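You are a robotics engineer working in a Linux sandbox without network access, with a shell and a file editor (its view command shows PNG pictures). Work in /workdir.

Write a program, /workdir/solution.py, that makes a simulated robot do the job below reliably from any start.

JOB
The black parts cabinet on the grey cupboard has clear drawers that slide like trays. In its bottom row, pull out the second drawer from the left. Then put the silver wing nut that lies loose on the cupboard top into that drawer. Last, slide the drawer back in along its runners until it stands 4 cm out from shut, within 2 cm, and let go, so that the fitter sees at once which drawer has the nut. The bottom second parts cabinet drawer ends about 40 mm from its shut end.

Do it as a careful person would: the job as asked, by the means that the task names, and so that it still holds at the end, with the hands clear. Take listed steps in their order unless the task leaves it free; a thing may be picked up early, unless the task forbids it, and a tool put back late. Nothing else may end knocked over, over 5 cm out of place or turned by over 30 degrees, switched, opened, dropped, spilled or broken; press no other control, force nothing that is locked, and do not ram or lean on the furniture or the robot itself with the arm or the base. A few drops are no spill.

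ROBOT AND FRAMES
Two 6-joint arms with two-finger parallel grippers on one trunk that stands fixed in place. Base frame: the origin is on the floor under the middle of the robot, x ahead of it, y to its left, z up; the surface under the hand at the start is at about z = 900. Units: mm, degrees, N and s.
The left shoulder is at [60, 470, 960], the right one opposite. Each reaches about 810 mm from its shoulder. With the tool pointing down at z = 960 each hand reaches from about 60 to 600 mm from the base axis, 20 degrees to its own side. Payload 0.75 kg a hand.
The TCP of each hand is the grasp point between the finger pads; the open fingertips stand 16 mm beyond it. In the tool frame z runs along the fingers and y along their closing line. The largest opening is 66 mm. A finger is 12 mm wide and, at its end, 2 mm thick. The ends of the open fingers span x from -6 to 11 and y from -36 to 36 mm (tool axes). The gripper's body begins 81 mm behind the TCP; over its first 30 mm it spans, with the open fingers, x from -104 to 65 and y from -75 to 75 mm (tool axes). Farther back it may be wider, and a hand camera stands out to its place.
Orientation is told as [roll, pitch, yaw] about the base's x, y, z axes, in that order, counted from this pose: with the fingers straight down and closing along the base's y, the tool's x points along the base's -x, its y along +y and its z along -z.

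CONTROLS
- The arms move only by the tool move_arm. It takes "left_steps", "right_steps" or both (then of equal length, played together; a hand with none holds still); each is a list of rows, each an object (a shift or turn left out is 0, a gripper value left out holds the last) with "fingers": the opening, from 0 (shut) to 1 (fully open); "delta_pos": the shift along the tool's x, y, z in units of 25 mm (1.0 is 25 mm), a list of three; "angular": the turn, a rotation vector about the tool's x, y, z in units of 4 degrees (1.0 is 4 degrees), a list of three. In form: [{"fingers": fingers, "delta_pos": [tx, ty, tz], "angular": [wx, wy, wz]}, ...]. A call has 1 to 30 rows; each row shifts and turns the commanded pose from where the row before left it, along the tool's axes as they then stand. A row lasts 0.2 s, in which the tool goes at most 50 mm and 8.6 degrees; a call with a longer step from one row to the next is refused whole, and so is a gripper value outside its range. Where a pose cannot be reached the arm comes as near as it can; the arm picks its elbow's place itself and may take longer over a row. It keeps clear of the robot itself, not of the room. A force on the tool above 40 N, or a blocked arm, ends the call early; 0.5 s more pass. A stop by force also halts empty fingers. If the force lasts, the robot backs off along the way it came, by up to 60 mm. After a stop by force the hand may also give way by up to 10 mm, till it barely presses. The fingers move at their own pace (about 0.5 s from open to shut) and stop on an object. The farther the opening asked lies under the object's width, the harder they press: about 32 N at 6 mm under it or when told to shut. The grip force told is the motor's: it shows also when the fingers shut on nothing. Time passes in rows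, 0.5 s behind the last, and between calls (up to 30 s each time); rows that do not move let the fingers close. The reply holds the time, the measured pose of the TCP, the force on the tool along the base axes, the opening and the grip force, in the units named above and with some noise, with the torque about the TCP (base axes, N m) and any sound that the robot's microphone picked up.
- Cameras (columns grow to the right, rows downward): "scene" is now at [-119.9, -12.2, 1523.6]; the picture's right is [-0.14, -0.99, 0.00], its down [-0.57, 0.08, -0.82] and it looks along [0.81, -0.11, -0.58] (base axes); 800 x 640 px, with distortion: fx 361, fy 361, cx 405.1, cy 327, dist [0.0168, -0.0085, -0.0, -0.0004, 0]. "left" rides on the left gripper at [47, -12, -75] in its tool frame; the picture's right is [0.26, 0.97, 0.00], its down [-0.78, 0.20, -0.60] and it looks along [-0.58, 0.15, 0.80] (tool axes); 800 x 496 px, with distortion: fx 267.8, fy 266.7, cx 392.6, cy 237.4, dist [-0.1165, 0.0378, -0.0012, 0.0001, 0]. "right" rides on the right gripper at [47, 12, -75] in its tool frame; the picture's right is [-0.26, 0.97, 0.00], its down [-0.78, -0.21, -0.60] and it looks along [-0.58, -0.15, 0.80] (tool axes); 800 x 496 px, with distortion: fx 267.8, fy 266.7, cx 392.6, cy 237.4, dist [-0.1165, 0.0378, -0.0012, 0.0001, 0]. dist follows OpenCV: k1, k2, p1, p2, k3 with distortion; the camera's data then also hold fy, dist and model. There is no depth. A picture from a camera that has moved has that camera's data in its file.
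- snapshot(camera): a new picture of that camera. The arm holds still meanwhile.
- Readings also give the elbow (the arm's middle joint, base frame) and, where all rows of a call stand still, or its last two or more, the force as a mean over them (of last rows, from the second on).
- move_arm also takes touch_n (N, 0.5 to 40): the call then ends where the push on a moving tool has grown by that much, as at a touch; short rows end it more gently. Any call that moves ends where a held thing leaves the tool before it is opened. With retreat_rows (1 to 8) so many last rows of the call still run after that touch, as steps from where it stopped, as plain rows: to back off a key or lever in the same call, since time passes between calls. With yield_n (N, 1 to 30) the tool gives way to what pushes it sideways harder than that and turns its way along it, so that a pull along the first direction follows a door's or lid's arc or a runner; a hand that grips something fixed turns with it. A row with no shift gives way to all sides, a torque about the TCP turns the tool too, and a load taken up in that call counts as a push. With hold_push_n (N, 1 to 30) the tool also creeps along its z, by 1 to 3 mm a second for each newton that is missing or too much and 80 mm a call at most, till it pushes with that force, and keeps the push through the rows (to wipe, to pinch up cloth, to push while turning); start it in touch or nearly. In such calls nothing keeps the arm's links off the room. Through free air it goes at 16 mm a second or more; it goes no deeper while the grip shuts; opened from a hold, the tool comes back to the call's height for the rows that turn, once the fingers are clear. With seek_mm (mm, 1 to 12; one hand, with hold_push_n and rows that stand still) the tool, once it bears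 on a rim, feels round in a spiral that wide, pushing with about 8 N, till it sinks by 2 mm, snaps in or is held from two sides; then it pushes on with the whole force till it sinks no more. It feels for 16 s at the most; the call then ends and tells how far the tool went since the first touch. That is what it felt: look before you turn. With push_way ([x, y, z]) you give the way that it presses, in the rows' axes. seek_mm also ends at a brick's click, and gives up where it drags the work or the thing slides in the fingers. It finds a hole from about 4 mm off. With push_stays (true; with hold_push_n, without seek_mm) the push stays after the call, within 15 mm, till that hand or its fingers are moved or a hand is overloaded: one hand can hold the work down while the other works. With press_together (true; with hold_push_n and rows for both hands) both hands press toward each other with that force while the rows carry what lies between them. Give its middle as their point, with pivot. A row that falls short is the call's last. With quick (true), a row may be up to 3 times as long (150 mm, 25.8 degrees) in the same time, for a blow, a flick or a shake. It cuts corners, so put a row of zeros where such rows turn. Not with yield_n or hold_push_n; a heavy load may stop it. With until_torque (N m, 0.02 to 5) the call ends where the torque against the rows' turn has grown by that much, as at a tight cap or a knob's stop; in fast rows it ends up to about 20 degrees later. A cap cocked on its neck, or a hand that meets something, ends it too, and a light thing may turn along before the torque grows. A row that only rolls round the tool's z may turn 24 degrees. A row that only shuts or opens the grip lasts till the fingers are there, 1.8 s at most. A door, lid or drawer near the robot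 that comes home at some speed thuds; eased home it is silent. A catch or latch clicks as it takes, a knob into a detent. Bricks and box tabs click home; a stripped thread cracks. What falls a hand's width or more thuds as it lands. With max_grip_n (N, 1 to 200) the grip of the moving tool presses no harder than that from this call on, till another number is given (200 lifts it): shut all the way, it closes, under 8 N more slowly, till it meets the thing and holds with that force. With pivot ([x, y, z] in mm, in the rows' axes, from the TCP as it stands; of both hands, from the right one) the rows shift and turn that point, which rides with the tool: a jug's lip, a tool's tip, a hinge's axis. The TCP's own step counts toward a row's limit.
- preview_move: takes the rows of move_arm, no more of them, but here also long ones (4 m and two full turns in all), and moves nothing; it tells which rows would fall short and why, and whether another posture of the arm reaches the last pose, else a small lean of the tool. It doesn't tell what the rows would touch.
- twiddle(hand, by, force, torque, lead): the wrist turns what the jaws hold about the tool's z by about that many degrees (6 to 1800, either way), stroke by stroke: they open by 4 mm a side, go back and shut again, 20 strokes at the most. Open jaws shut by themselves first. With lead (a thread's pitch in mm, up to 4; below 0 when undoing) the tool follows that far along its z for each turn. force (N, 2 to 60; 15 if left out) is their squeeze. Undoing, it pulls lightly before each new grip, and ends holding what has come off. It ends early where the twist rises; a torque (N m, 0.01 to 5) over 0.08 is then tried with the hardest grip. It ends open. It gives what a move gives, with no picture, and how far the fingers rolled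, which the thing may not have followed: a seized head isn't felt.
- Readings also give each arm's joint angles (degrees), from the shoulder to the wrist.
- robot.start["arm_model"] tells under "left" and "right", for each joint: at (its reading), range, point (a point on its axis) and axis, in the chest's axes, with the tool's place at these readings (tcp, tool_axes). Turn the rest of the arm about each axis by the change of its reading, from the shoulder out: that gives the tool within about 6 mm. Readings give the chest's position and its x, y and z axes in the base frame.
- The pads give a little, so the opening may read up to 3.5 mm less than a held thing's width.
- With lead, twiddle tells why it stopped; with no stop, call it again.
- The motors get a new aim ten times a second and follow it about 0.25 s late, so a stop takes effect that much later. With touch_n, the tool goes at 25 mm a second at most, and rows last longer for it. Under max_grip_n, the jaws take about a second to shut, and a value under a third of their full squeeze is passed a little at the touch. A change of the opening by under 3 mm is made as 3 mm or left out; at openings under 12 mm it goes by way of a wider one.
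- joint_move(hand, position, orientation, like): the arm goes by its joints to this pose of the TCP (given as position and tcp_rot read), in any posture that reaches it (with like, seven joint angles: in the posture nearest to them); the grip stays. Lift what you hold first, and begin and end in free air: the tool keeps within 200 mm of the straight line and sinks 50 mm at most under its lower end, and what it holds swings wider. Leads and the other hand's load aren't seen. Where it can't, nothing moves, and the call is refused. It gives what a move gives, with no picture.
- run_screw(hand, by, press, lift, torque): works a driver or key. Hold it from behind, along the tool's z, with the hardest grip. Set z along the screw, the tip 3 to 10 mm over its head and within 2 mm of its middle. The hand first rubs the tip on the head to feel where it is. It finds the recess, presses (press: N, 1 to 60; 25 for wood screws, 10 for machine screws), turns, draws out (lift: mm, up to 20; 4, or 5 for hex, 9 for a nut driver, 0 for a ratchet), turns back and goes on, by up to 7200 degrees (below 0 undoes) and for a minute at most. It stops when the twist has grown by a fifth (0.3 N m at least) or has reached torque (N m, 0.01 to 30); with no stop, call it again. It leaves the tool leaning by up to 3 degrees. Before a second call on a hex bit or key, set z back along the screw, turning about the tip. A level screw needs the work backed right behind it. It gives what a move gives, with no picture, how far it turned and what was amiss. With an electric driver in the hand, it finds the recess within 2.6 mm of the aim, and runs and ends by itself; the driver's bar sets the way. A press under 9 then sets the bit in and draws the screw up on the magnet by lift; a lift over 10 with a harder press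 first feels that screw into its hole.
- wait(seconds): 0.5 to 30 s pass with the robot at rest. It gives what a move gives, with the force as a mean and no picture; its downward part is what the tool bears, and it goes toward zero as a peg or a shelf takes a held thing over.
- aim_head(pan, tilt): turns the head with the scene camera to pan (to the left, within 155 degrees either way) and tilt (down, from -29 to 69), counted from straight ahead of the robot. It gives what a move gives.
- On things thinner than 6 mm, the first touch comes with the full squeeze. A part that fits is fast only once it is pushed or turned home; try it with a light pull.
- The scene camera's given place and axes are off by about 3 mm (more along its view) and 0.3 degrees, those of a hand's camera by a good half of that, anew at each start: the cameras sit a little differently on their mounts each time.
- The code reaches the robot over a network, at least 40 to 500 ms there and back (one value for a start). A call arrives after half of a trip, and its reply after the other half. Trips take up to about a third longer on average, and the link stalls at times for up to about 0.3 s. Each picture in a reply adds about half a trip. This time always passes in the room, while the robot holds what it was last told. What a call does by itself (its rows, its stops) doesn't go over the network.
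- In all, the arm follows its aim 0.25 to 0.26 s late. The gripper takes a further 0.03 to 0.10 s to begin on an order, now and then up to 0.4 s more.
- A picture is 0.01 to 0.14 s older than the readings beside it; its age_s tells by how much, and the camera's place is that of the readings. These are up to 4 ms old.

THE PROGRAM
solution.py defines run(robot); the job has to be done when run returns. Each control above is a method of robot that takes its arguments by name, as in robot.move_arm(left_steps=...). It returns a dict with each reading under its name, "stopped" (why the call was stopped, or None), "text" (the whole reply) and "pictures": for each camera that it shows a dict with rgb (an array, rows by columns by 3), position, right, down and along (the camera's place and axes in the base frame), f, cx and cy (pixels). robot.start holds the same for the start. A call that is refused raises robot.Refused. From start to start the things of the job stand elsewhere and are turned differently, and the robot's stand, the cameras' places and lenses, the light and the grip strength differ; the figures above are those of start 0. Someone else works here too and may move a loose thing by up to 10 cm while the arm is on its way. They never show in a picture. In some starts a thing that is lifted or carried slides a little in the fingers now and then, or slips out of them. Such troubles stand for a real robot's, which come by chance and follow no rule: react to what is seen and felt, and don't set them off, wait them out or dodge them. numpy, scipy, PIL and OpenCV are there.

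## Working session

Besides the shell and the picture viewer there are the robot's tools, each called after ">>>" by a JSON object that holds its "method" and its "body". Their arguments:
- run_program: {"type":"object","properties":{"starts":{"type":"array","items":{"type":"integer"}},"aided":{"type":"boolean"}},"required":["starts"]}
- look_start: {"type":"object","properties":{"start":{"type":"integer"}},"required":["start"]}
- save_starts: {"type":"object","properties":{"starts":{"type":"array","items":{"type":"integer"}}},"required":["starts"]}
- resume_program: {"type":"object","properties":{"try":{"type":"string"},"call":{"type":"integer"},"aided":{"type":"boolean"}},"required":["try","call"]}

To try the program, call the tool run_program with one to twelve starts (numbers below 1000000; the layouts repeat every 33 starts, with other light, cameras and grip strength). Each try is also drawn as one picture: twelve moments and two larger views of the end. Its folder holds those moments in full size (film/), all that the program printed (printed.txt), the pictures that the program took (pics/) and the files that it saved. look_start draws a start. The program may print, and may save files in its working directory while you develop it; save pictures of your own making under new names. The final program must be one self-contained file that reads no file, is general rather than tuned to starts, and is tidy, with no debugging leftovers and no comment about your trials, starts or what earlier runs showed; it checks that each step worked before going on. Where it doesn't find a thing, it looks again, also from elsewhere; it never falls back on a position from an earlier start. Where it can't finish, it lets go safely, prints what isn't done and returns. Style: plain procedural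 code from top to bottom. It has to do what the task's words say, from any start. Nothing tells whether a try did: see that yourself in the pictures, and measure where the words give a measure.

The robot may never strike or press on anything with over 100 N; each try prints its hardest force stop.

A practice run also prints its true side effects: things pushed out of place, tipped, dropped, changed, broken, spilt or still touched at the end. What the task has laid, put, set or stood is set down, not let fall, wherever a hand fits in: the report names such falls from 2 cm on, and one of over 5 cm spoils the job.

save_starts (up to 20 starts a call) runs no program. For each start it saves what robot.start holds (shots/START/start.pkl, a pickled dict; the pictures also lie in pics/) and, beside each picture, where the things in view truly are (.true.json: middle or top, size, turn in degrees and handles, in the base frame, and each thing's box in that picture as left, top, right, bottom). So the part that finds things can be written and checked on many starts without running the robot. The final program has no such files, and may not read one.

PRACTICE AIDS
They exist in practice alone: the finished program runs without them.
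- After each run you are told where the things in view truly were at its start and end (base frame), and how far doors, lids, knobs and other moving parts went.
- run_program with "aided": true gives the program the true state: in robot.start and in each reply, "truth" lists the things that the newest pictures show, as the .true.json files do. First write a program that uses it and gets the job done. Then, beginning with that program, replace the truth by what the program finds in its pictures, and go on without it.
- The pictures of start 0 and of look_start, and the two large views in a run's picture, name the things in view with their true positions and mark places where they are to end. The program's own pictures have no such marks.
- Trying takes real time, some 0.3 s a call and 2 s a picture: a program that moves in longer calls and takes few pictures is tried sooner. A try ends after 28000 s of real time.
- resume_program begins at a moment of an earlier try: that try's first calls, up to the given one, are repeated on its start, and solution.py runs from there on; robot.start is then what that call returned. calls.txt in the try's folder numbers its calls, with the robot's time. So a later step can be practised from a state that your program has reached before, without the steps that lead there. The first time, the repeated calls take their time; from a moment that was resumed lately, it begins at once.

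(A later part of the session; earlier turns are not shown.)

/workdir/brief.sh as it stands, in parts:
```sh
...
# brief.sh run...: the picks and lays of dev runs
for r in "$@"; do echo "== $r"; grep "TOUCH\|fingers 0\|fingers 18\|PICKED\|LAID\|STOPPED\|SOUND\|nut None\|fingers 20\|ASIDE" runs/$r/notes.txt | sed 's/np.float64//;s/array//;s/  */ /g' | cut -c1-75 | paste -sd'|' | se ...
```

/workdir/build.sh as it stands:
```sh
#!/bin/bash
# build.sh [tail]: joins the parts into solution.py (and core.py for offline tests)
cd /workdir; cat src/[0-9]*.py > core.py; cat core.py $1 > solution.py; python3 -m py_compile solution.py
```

>>> {"method": "run_program", "body": {"starts": [7,24,20,9], "aided": true}}

```text
start 7: the program ran to its end; ended at 322 s after 198 calls; force stops 0; side effects: none; picture: runs/022_start7/film.png
truly, at the start (base frame, mm): bottom second parts cabinet drawer middle [688.0, 68.0, 929.0], slid to 0.0 (shut 0.0, open 125.0); wing nut middle [509.0, -87.0, 910.0], turned -168.0 degrees; bottom second parts cabinet drawer inside top [690.0, 68.0, 912.0], turned -90.0 degrees; safety goggles middle [518.0, 530.0, 997.0], turned -100.0 degrees; top tool cabinet drawer middle [469.0, 700.0, 872.0], slid to 0.0 (shut 0.0, open 375.0); torch middle [518.0, 850.0, 982.0], turned -70.0 degrees; washer middle [664.0, -126.0, 1132.0], turned -70.0 degrees; measuring jug middle [544.0, -350.0, 972.0], turned -70.0 degrees; top right parts cabinet drawer middle [688.0, -126.0, 1148.0], slid to 0.0 (shut 0.0, open 125.0); second right parts cabinet drawer middle [688.0, -126.0, 1075.0], slid to 0.0 (shut 0.0, open 125.0); top third parts cabinet drawer middle [688.0, -29.0, 1148.0], slid to 0.0 (shut 0.0, open 125.0); second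 third parts cabinet drawer middle [688.0, -29.0, 1075.0], slid to 0.0 (shut 0.0, open 125.0); second tool cabinet drawer middle [469.0, 700.0, 779.0], slid to 0.0 (shut 0.0, open 375.0); nut middle [665.0, 72.0, 1135.0], turned -74.0 degrees; washer middle [709.0, -123.0, 1132.0], turned -60.0 degrees; third right parts cabinet drawer middle [688.0, -126.0, 1002.0], slid to 0.0 (shut 0.0, open 125.0)
truly, at the end (base frame, mm): bottom second parts cabinet drawer middle [648.0, 68.0, 929.0], slid to 39.5 (shut 0.0, open 125.0); wing nut middle [644.0, 55.0, 917.0], turned 176.0 degrees; bottom second parts cabinet drawer inside top [650.0, 68.0, 912.0], turned -90.0 degrees; safety goggles middle [518.0, 530.0, 997.0], turned -100.0 degrees; measuring jug middle [544.0, -350.0, 972.0], turned -70.0 degrees; top tool cabinet drawer middle [469.0, 700.0, 872.0], slid to 0.0 (shut 0.0, open 375.0)
truly, parts that move: bottom second parts cabinet drawer slides from 0 (shut) to 125 (open) mm: 0 at the start, 0 to 124.8 on the way, 39.5 at the end; top tool cabinet drawer slides from 0 (shut) to 375 (open) mm: 0 at the start, 0 to 0 on the way, 0 at the end; top right parts cabinet drawer slides from 0 (shut) to 125 (open) mm: 0 at the start, 0 to 0 on the way, 0 at the end; second right parts cabinet drawer slides from 0 (shut) to 125 (open) mm: 0 at the start, 0 to 0 on the way, 0 at the end; top third parts cabinet drawer slides from 0 (shut) to 125 (open) mm: 0 at the start, 0 to 0 on the way, 0 at the end; second third parts cabinet drawer slides from 0 (shut) to 125 (open) mm: 0 at the start, 0 to 0 on the way, 0 at the end; second tool cabinet drawer slides from 0 (shut) to 375 (open) mm: 0 at the start, 0 to 0 on the way, 0 at the end; third right parts cabinet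 drawer slides from 0 (shut) to 125 (open) mm: 0 at the start, 0 to 0 on the way, 0 at the end
scenario E
faked slide
The left arm was stopped in row 4 (left hand): the held thing left the tool; the commanded pose is now the measured one
Done: the wing nut is in the drawer, which stands 41 mm out.

start 24: the program ran to its end; ended at 236 s after 139 calls; force stops 0; side effects: none; picture: runs/022_start24/film.png
truly, at the start (base frame, mm): bottom second parts cabinet drawer middle [638.0, 19.0, 929.0], slid to 0.0 (shut 0.0, open 125.0); wing nut middle [419.0, -40.0, 910.0], turned 107.0 degrees; bottom second parts cabinet drawer inside top [640.0, 19.0, 912.0], turned -90.0 degrees; washer middle [614.0, 112.0, 1132.0], turned -76.0 degrees; nut middle [614.0, 22.0, 1135.0], turned -74.0 degrees; nut middle [614.0, 119.0, 1062.0], turned -57.0 degrees; washer middle [615.0, -176.0, 1132.0], turned -70.0 degrees; top left parts cabinet drawer middle [638.0, 116.0, 1148.0], slid to 0.0 (shut 0.0, open 125.0); top second parts cabinet drawer middle [638.0, 19.0, 1148.0], slid to 0.0 (shut 0.0, open 125.0); second left parts cabinet drawer middle [638.0, 116.0, 1075.0], slid to 0.0 (shut 0.0, open 125.0); second second parts cabinet drawer middle [638.0, 19.0, 1075.0], slid to 0.0 (shut 0.0, open 125.0); top right parts cabinet drawer middle [638.0, -175.0, 1148.0], slid to 0.0 (shut 0.0, open 125.0); top third parts cabinet drawer middle [638.0, -78.0, 1148.0], slid to 0.0 (shut 0.0, open 125.0); washer middle [659.0, 117.0, 1132.0], turned -64.0 degrees; second right parts cabinet drawer middle [638.0, -175.0, 1075.0], slid to 0.0 (shut 0.0, open 125.0); nut middle [659.0, 19.0, 1135.0], turned -55.0 degrees
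truly, at the end (base frame, mm): bottom second parts cabinet drawer middle [598.0, 19.0, 929.0], slid to 40.2 (shut 0.0, open 125.0); wing nut middle [600.0, 8.0, 921.0], turned 177.0 degrees; bottom second parts cabinet drawer inside top [599.0, 19.0, 912.0], turned -90.0 degrees; safety goggles middle [468.0, 480.0, 997.0], turned -100.0 degrees; measuring jug middle [495.0, -400.0, 972.0], turned -70.0 degrees; top tool cabinet drawer middle [419.0, 650.0, 872.0], slid to 0.0 (shut 0.0, open 375.0); torch middle [468.0, 800.0, 982.0], turned -70.0 degrees
truly, parts that move: bottom second parts cabinet drawer slides from 0 (shut) to 125 (open) mm: 0 at the start, 0 to 124.8 on the way, 40.2 at the end; top left parts cabinet drawer slides from 0 (shut) to 125 (open) mm: 0 at the start, 0 to 0 on the way, 0 at the end; top second parts cabinet drawer slides from 0 (shut) to 125 (open) mm: 0 at the start, 0 to 0 on the way, 0 at the end; second left parts cabinet drawer slides from 0 (shut) to 125 (open) mm: 0 at the start, 0 to 0 on the way, 0 at the end; second second parts cabinet drawer slides from 0 (shut) to 125 (open) mm: 0 at the start, 0 to 0 on the way, 0 at the end; top right parts cabinet drawer slides from 0 (shut) to 125 (open) mm: 0 at the start, 0 to 0 on the way, 0 at the end; top third parts cabinet drawer slides from 0 (shut) to 125 (open) mm: 0 at the start, 0 to 0 on the way, 0 at the end; second right parts cabinet drawer slides from 0 (shut) to 125 (open) mm: 0 at the start, 0 to 0 on the way, 0 at the end
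scenario F
Done: the wing nut is in the drawer, which stands 41 mm out.

start 20: the program ran to its end; ended at 149 s after 97 calls; force stops 0; side effects: none; picture: runs/022_start20/film.png
truly, at the start (base frame, mm): bottom second parts cabinet drawer middle [638.0, -382.0, 929.0], slid to 0.0 (shut 0.0, open 125.0); wing nut middle [373.0, -485.0, 910.0], turned 160.0 degrees; bottom second parts cabinet drawer inside top [640.0, -382.0, 912.0], turned -90.0 degrees; torch middle [468.0, 400.0, 982.0], turned -70.0 degrees; nut middle [614.0, -378.0, 1135.0], turned -74.0 degrees; top third parts cabinet drawer middle [638.0, -478.0, 1148.0], slid to 0.0 (shut 0.0, open 125.0); top second parts cabinet drawer middle [638.0, -382.0, 1148.0], slid to 0.0 (shut 0.0, open 125.0); washer middle [615.0, -576.0, 1132.0], turned -70.0 degrees; second third parts cabinet drawer middle [638.0, -478.0, 1075.0], slid to 0.0 (shut 0.0, open 125.0); washer middle [614.0, -288.0, 1132.0], turned -76.0 degrees; second second parts cabinet drawer middle [638.0, -382.0, 1075.0], slid to 0.0 (shut 0.0, open 125.0); nut middle [659.0, -381.0, 1135.0], turned -55.0 degrees; nut middle [614.0, -281.0, 1062.0], turned -57.0 degrees; top right parts cabinet drawer middle [638.0, -575.0, 1148.0], slid to 0.0 (shut 0.0, open 125.0); top left parts cabinet drawer middle [638.0, -284.0, 1148.0], slid to 0.0 (shut 0.0, open 125.0); third third parts cabinet drawer middle [638.0, -478.0, 1002.0], slid to 0.0 (shut 0.0, open 125.0)
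truly, at the end (base frame, mm): bottom second parts cabinet drawer middle [602.0, -382.0, 929.0], slid to 35.7 (shut 0.0, open 125.0); wing nut middle [604.0, -373.0, 921.0], turned -180.0 degrees; bottom second parts cabinet drawer inside top [604.0, -382.0, 912.0], turned -90.0 degrees; torch middle [468.0, 400.0, 982.0], turned -70.0 degrees; nut middle [614.0, -378.0, 1135.0], turned -74.0 degrees; washer middle [615.0, -576.0, 1132.0], turned -70.0 degrees; top third parts cabinet drawer middle [638.0, -478.0, 1148.0], slid to 0.0 (shut 0.0, open 125.0); second third parts cabinet drawer middle [638.0, -478.0, 1075.0], slid to 0.0 (shut 0.0, open 125.0); top second parts cabinet drawer middle [638.0, -382.0, 1148.0], slid to 0.0 (shut 0.0, open 125.0); top right parts cabinet drawer middle [638.0, -575.0, 1148.0], slid to 0.0 (shut 0.0, open 125.0); second second parts cabinet drawer middle [638.0, -382.0, 1075.0], slid to 0.0 (shut 0.0, open 125.0); washer middle [614.0, -288.0, 1132.0], turned -76.0 degrees; second right parts cabinet drawer middle [638.0, -575.0, 1075.0], slid to 0.0 (shut 0.0, open 125.0); top tool cabinet drawer middle [419.0, 250.0, 872.0], slid to 0.0 (shut 0.0, open 375.0); nut middle [659.0, -381.0, 1135.0], turned -55.0 degrees; third third parts cabinet drawer middle [638.0, -478.0, 1002.0], slid to 0.0 (shut 0.0, open 125.0)
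truly, parts that move: bottom second parts cabinet drawer slides from 0 (shut) to 125 (open) mm: 0 at the start, 0 to 123.9 on the way, 35.7 at the end; top third parts cabinet drawer slides from 0 (shut) to 125 (open) mm: 0 at the start, 0 to 0 on the way, 0 at the end; top second parts cabinet drawer slides from 0 (shut) to 125 (open) mm: 0 at the start, 0 to 0 on the way, 0 at the end; second third parts cabinet drawer slides from 0 (shut) to 125 (open) mm: 0 at the start, 0 to 0 on the way, 0 at the end; second second parts cabinet drawer slides from 0 (shut) to 125 (open) mm: 0 at the start, 0 to 0 on the way, 0 at the end; top right parts cabinet drawer slides from 0 (shut) to 125 (open) mm: 0 at the start, 0 to 0 on the way, 0 at the end; top left parts cabinet drawer slides from 0 (shut) to 125 (open) mm: 0 at the start, 0 to 0 on the way, 0 at the end; third third parts cabinet drawer slides from 0 (shut) to 125 (open) mm: 0 at the start, 0 to 0 on the way, 0 at the end
scenario A
Done: the wing nut is in the drawer, which stands 40 mm out.

start 9: the program ran to its end; ended at 324 s after 149 calls; force stops 0; side effects: none; picture: runs/022_start9/film.png
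truly, at the start (base frame, mm): bottom second parts cabinet drawer middle [638.0, 18.0, 929.0], slid to 0.0 (shut 0.0, open 125.0); wing nut middle [442.0, -56.0, 910.0], turned 122.0 degrees; bottom second parts cabinet drawer inside top [640.0, 18.0, 912.0], turned -90.0 degrees; washer middle [615.0, 112.0, 1132.0], turned -76.0 degrees; nut middle [615.0, 22.0, 1135.0], turned -74.0 degrees; nut middle [615.0, 119.0, 1062.0], turned -57.0 degrees; washer middle [614.0, -176.0, 1132.0], turned -70.0 degrees; top left parts cabinet drawer middle [638.0, 115.0, 1148.0], slid to 0.0 (shut 0.0, open 125.0); top second parts cabinet drawer middle [638.0, 18.0, 1148.0], slid to 0.0 (shut 0.0, open 125.0); second left parts cabinet drawer middle [638.0, 115.0, 1075.0], slid to 0.0 (shut 0.0, open 125.0); second second parts cabinet drawer middle [638.0, 18.0, 1075.0], slid to 0.0 (shut 0.0, open 125.0); top third parts cabinet drawer middle [638.0, -79.0, 1148.0], slid to 0.0 (shut 0.0, open 125.0); top right parts cabinet drawer middle [638.0, -176.0, 1148.0], slid to 0.0 (shut 0.0, open 125.0); washer middle [660.0, 116.0, 1132.0], turned -64.0 degrees; second third parts cabinet drawer middle [638.0, -79.0, 1075.0], slid to 0.0 (shut 0.0, open 125.0); second right parts cabinet drawer middle [638.0, -176.0, 1075.0], slid to 0.0 (shut 0.0, open 125.0)
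truly, at the end (base frame, mm): bottom second parts cabinet drawer middle [598.0, 18.0, 929.0], slid to 39.8 (shut 0.0, open 125.0); wing nut middle [603.0, 7.0, 921.0], turned 179.0 degrees; bottom second parts cabinet drawer inside top [600.0, 18.0, 912.0], turned -90.0 degrees; safety goggles middle [468.0, 480.0, 997.0], turned -100.0 degrees; measuring jug middle [495.0, -400.0, 972.0], turned -70.0 degrees; top tool cabinet drawer middle [419.0, 650.0, 872.0], slid to 0.0 (shut 0.0, open 375.0); torch middle [468.0, 800.0, 982.0], turned -70.0 degrees
truly, parts that move: bottom second parts cabinet drawer slides from 0 (shut) to 125 (open) mm: 0 at the start, 0 to 124.8 on the way, 39.8 at the end; top left parts cabinet drawer slides from 0 (shut) to 125 (open) mm: 0 at the start, 0 to 0 on the way, 0 at the end; top second parts cabinet drawer slides from 0 (shut) to 125 (open) mm: 0 at the start, 0 to 0 on the way, 0 at the end; second left parts cabinet drawer slides from 0 (shut) to 125 (open) mm: 0 at the start, 0 to 0 on the way, 0 at the end; second second parts cabinet drawer slides from 0 (shut) to 125 (open) mm: 0 at the start, 0 to 0 on the way, 0 at the end; top third parts cabinet drawer slides from 0 (shut) to 125 (open) mm: 0 at the start, 0 to 0 on the way, 0 at the end; top right parts cabinet drawer slides from 0 (shut) to 125 (open) mm: 0 at the start, 0 to 0 on the way, 0 at the end; second third parts cabinet drawer slides from 0 (shut) to 125 (open) mm: 0 at the start, 0 to 0 on the way, 0 at the end
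scenario EA
faked slide
Done: the wing nut is in the drawer, which stands 40 mm out.
```

```bash
cd /workdir && grep -v "nudge\|sink\|ease\| move " runs/022_start7/notes.txt | sed 's/np.float64//;s/array//;s/  */ /g' | cut -c1-170 | sed -n 18,110p
```

```text
[46] hindrance 0.0
[55] travel 23 r [-210. -150. 150.] [ 0. -45. 24.] miss [ 0.3 0.2 -1.4] q [ 56. -71. 80. -32. 45. 48.]
[55] look 7 r tip [-197.1 -156.5 138.4] gap 66.0 Tout 124.8 Tnut [-113.9 -159.9 11.8] y-168.0 t0
[61] travel 25 r [-110.7 -155.2 62. ] [ -0. -18. 19.] miss [-0.6 0. -3.3] q [ 45. -42. 41. -11. 73. 27.]
[61] look 8 r tip [-113.6 -153.7 61.4] gap 36.0 Tout 124.8 Tnut [-113.9 -159.9 11.8] y-168.0 t0
[61] nut (0.77, ([-110.3, -156.5, 5. ]), 12)
[63] look 9 r tip [-107.8 -155.8 27.3] gap 36.0 Tout 124.8 Tnut [-113.9 -159.9 11.8] y-168.0 t0
[63] nut (0.82, ([-109.2, -156. , 5. ]), 12)
[76] TOUCH [-108.1 -156.9 0.9] corner -1.0
[76] look 10 r tip [-108.1 -156.9 0.9] gap 36.0 Tout 124.8 Tnut [-113.9 -159.9 11.8] y-168.0 t0
[76] nut (0.75, ([-105.7, -158.1, 4. ]), 24)
[84] TOUCH [-104.6 -158.5 1.9] corner -0.0
[86] fingers 18.0 -> 18.0 0.1 tip [-104.5 -158.4 2.4]
[91] TOUCH [-104.7 -157.9 4.1] corner 2.3
[92] fingers 0 -> 11.8 22.4 tip [-103.9 -157.8 7.3]
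[99] travel 59 r [-107.4 -155.4 42. ] [ -0. -18. 19.] miss [-1.3 0.7 -1.2] q [ 45. -41. 44. -11. 69. 29.]
[99] look 11 r tip [-108.8 -154.7 40.8] gap 11.7 Tout 124.8 Tnut [-116.9 -160.9 45.8] y-162.0 t2
[106] TOUCH [-107.2 -157.4 10. ] corner 8.3
[108] fingers 36.0 -> 35.5 0.0 tip [-107.2 -157.2 10.5]
[110] ASIDE [-107.4 -155.4 2. -0.2 -18.2 18.6]
[110] PICKED None
[116] travel 69 r [-365.9 -540.8 256.8] [ 0. 0. -0.] miss [ 0.7 -0.7 2.4] q [ -0. -106. 82. -3. 112. 1.]
[118] scene 12 Tout 124.8 Tnut [-115.9 -162.9 11.8] y-162.0 t0
[118] nut (0.86, ([-112.2, -157.6, 5. ]), 18)
[118] hindrance 0.0
[128] travel 72 r [-112.2 -157.6 62. ] [ -0. -17. 17.] miss [-0.5 -1. -1.9] q [ 45. -42. 41. -11. 74. 30.]
[128] look 13 r tip [-113.7 -158.9 61.4] gap 35.5 Tout 124.8 Tnut [-115.9 -162.9 11.8] y-162.0 t0
[128] nut (0.79, ([-110. , -159.1, 5. ]), 18)
[130] look 14 r tip [-107.8 -157.9 28. ] gap 35.5 Tout 124.8 Tnut [-115.9 -162.9 11.8] y-162.0 t0
[130] nut (0.81, ([-110.4, -159.8, 5. ]), 18)
[141] TOUCH [-110.3 -161.4 0.8] corner -0.8
[141] look 15 r tip [-109.7 -161.3 0.4] gap 35.5 Tout 124.8 Tnut [-115.9 -162.9 11.8] y-162.0 t0
[141] nut (0.77, ([-107.2, -161.1, 3.8]), 30)
[153] TOUCH [-106.3 -161.9 2.6] corner 0.8
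[154] fingers 18.0 -> 18.4 0.0 tip [-106. -161.5 3.1]
[158] TOUCH [-106.6 -161.9 0.6] corner -1.1
[160] fingers 0 -> 11.8 21.5 tip [-106.7 -161.9 1.2]
[162] PICKED (([-108.6, -159.3, 2. , -0.3, -17.4, 16.8]), 36.0, (0.1))
[167] travel 106 r [-207.5 -129.8 42. ] [ -0. -17. -28.] miss [-0. -0.1 2.1] q [ 57. -42. 45. -20. 84. 88.]
[167] look 16 r tip [-207.6 -129.9 44.1] gap 11.8 Tout 124.8 Tnut [-214.9 -134.9 54.8] y151.0 t3
[176] TOUCH [-209. -131.1 4.9] corner 3.0
[177] fingers 36.0 -> 35.9 0.0 tip [-208.4 -130.9 6.7]
[180] ASIDE [-207.5 -129.8 2. -0.3 -17.4 -28.3 -4.5 -27.8 -30.3]
[186] travel 118 r [-365.9 -540.8 256.8] [ 0. 0. -0.] miss [-1.1 0.1 2.5] q [ 0. -106. 82. -3. 112. 2.]
[187] scene 17 Tout 124.8 Tnut [-215.9 -135.9 11.8] y151.0 t0
[187] nut (0.86, ([-212.9, -129.8, 5. ]), 150)
[187] hindrance 0.0
[198] travel 121 l [-212.9 -129.8 62. ] [ -1. -29. -32.] miss [2.6 0.6 3.1] q [-60. -39. 39. 13. 65. -33.]
[198] look 18 l tip [-208.9 -127.9 65. ] gap 36.0 Tout 124.8 Tnut [-215.9 -135.9 11.8] y151.0 t0
[198] nut (0.76, ([-209.4, -130.4, 5. ]), 138)
[201] look 19 l tip [-208.3 -133.3 26.7] gap 36.0 Tout 124.8 Tnut [-215.9 -135.9 11.8] y151.0 t0
[201] nut (0.81, ([-208. , -133.2, 5. ]), 144)
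[208] TOUCH [-205.4 -132. 8.2] corner 5.5
[208] look 20 l tip [-205. -132.4 8.6] gap 36.0 Tout 124.8 Tnut [-215.9 -135.9 11.8] y151.0 t0
[208] nut (0.78, ([-210.5, -132.9, 11. ]), 144)
[210] fingers 18.0 -> 18.0 0.1 tip [-205. -132.5 10.5]
[213] TOUCH [-204.9 -133.2 12.5] corner 10.0
[215] fingers 0 -> 11.5 22.0 tip [-204.9 -133.7 12.3]
[217] PICKED (([-205.6, -134.8, 2. , -0.8, -28.9, -32.1]), 36.0, (1.0))
[217] STOPPED 139 stopped in row 4 (left hand): the held thing left the tool; the commanded pose is now the measured one
[224] travel 141 l [-68.1 -7.9 103.5] [ -7. -33. 0.] miss [-1.2 -0.3 1.4] q [-44. -39. 34. 16. 68. -45.]
[228] fingers 66.0 -> 65.8 0.1 tip [-55.4 -9.3 100.9]
[228] LAID False [-56.1 -7.9 21.8 -6.8 -32.8 0.1]
[228] look 21 l tip [-52.7 -8.5 97.5] gap 65.8 Tout 124.8 Tnut [-222.9 -142.9 6.8] y37.0 t114
[228] nut None
[234] travel 145 l [-360.9 399.2 256.8] [ 0. 0. -0.] miss [-3. 0.3 -0.6] q [ 2. -105. 82. -3. 114. 1.]
[236] scene 22 Tout 124.8 Tnut [-222.9 -142.9 6.8] y37.0 t114
[236] nut (0.77, ([-219.7, -135.5, 5. ]), 90)
[236] hindrance 0.0
[247] travel 148 l [-219.7 -135.5 62. ] [ 1. -30. -86.] miss [ 1.4 1.2 -2.5] q [-52. -38. 38. -20. 67. 37.]
[247] look 23 l tip [-218.3 -134.3 59.5] gap 35.9 Tout 124.8 Tnut [-222.9 -142.9 6.8] y37.0 t114
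[247] nut (0.77, ([-213.2, -141.1, 5. ]), 216)
[251] travel 150 l [-213.2 -141.1 62. ] [ 8. -37. -114.] miss [-0.1 -0.2 0. ] q [-48. -35. 34. -34. 70. 69.]
[251] look 24 l tip [-213.3 -141.3 62. ] gap 35.9 Tout 124.8 Tnut [-222.9 -142.9 6.8] y37.0 t114
[251] nut (0.77, ([-213.1, -140.7, 5. ]), 216)
[253] look 25 l tip [-212.6 -144.9 29.1] gap 35.9 Tout 124.8 Tnut [-222.9 -142.9 6.8] y37.0 t114
[253] nut (0.77, ([-213.2, -139.4, 5. ]), 216)
[260] TOUCH [-215.7 -141.7 7.2] corner 2.0
[260] look 26 l tip [-215.7 -141.7 7.2] gap 35.9 Tout 124.8 Tnut [-222.9 -142.9 6.8] y37.0 t114
[260] nut (0.68, ([-213.2, -136.7, 7. ]), 216)
[263] fingers 18.0 -> 17.8 0.1 tip [-215. -141.5 7.8]
[267] TOUCH [-215.8 -141. 4.7] corner 0.5
[268] fingers 0 -> 7.9 21.7 tip [-215.7 -141.7 6.6]
[270] PICKED (([-213.8, -143. , 2. , 8.3, -36.7, -113.5]), 36.0, (12.8))
[276] travel 169 l [-68.2 -8.2 103.5] [ -7. -33. 0.] miss [-2.3 -2.3 0.2] q [-44. -39. 32. 14. 70. -45.]
[276] look 27 l tip [-69.8 -12.4 103.3] gap 7.9 Tout 124.8 Tnut [-78.9 -18.9 105.8] y176.0 t84
[278] look 28 l tip [-55.9 -7.2 85.1] gap 7.9 Tout 124.8 Tnut [-63.9 -13.9 85.8] y177.0 t83
[281] look 29 l tip [-55.7 -6.9 52.6] gap 7.9 Tout 124.8 Tnut [-63.9 -13.9 54.8] y177.0 t83
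[284] fingers 20.0 -> 19.9 0.1 tip [-57.3 -8.6 17.2]
[290] fingers 66.0 -> 65.8 0.0 tip [-55.8 -8.7 103.6]
[290] LAID True [-56.2 -8.2 21.2 -7.1 -32.6 0.3]
[290] look 30 l tip [-56. -7.8 102.6] gap 65.8 Tout 124.8 Tnut [-63.9 -17.9 18.8] y176.0 t114
[290] nut (0.76, ([-56.5, -8.5, 17. ]), 0)
```

```bash
cd /workdir && ./build.sh && cp solution.py final_v3.py && awk 'length>120{print FILENAME": "FNR}' solution.py; grep -n "open(\|truth\|pickle\|_note\|debug" solution.py; python3 -m pyflakes solution.py 2>/dev/null; wc -l solution.py
```

```text
1074 solution.py
```

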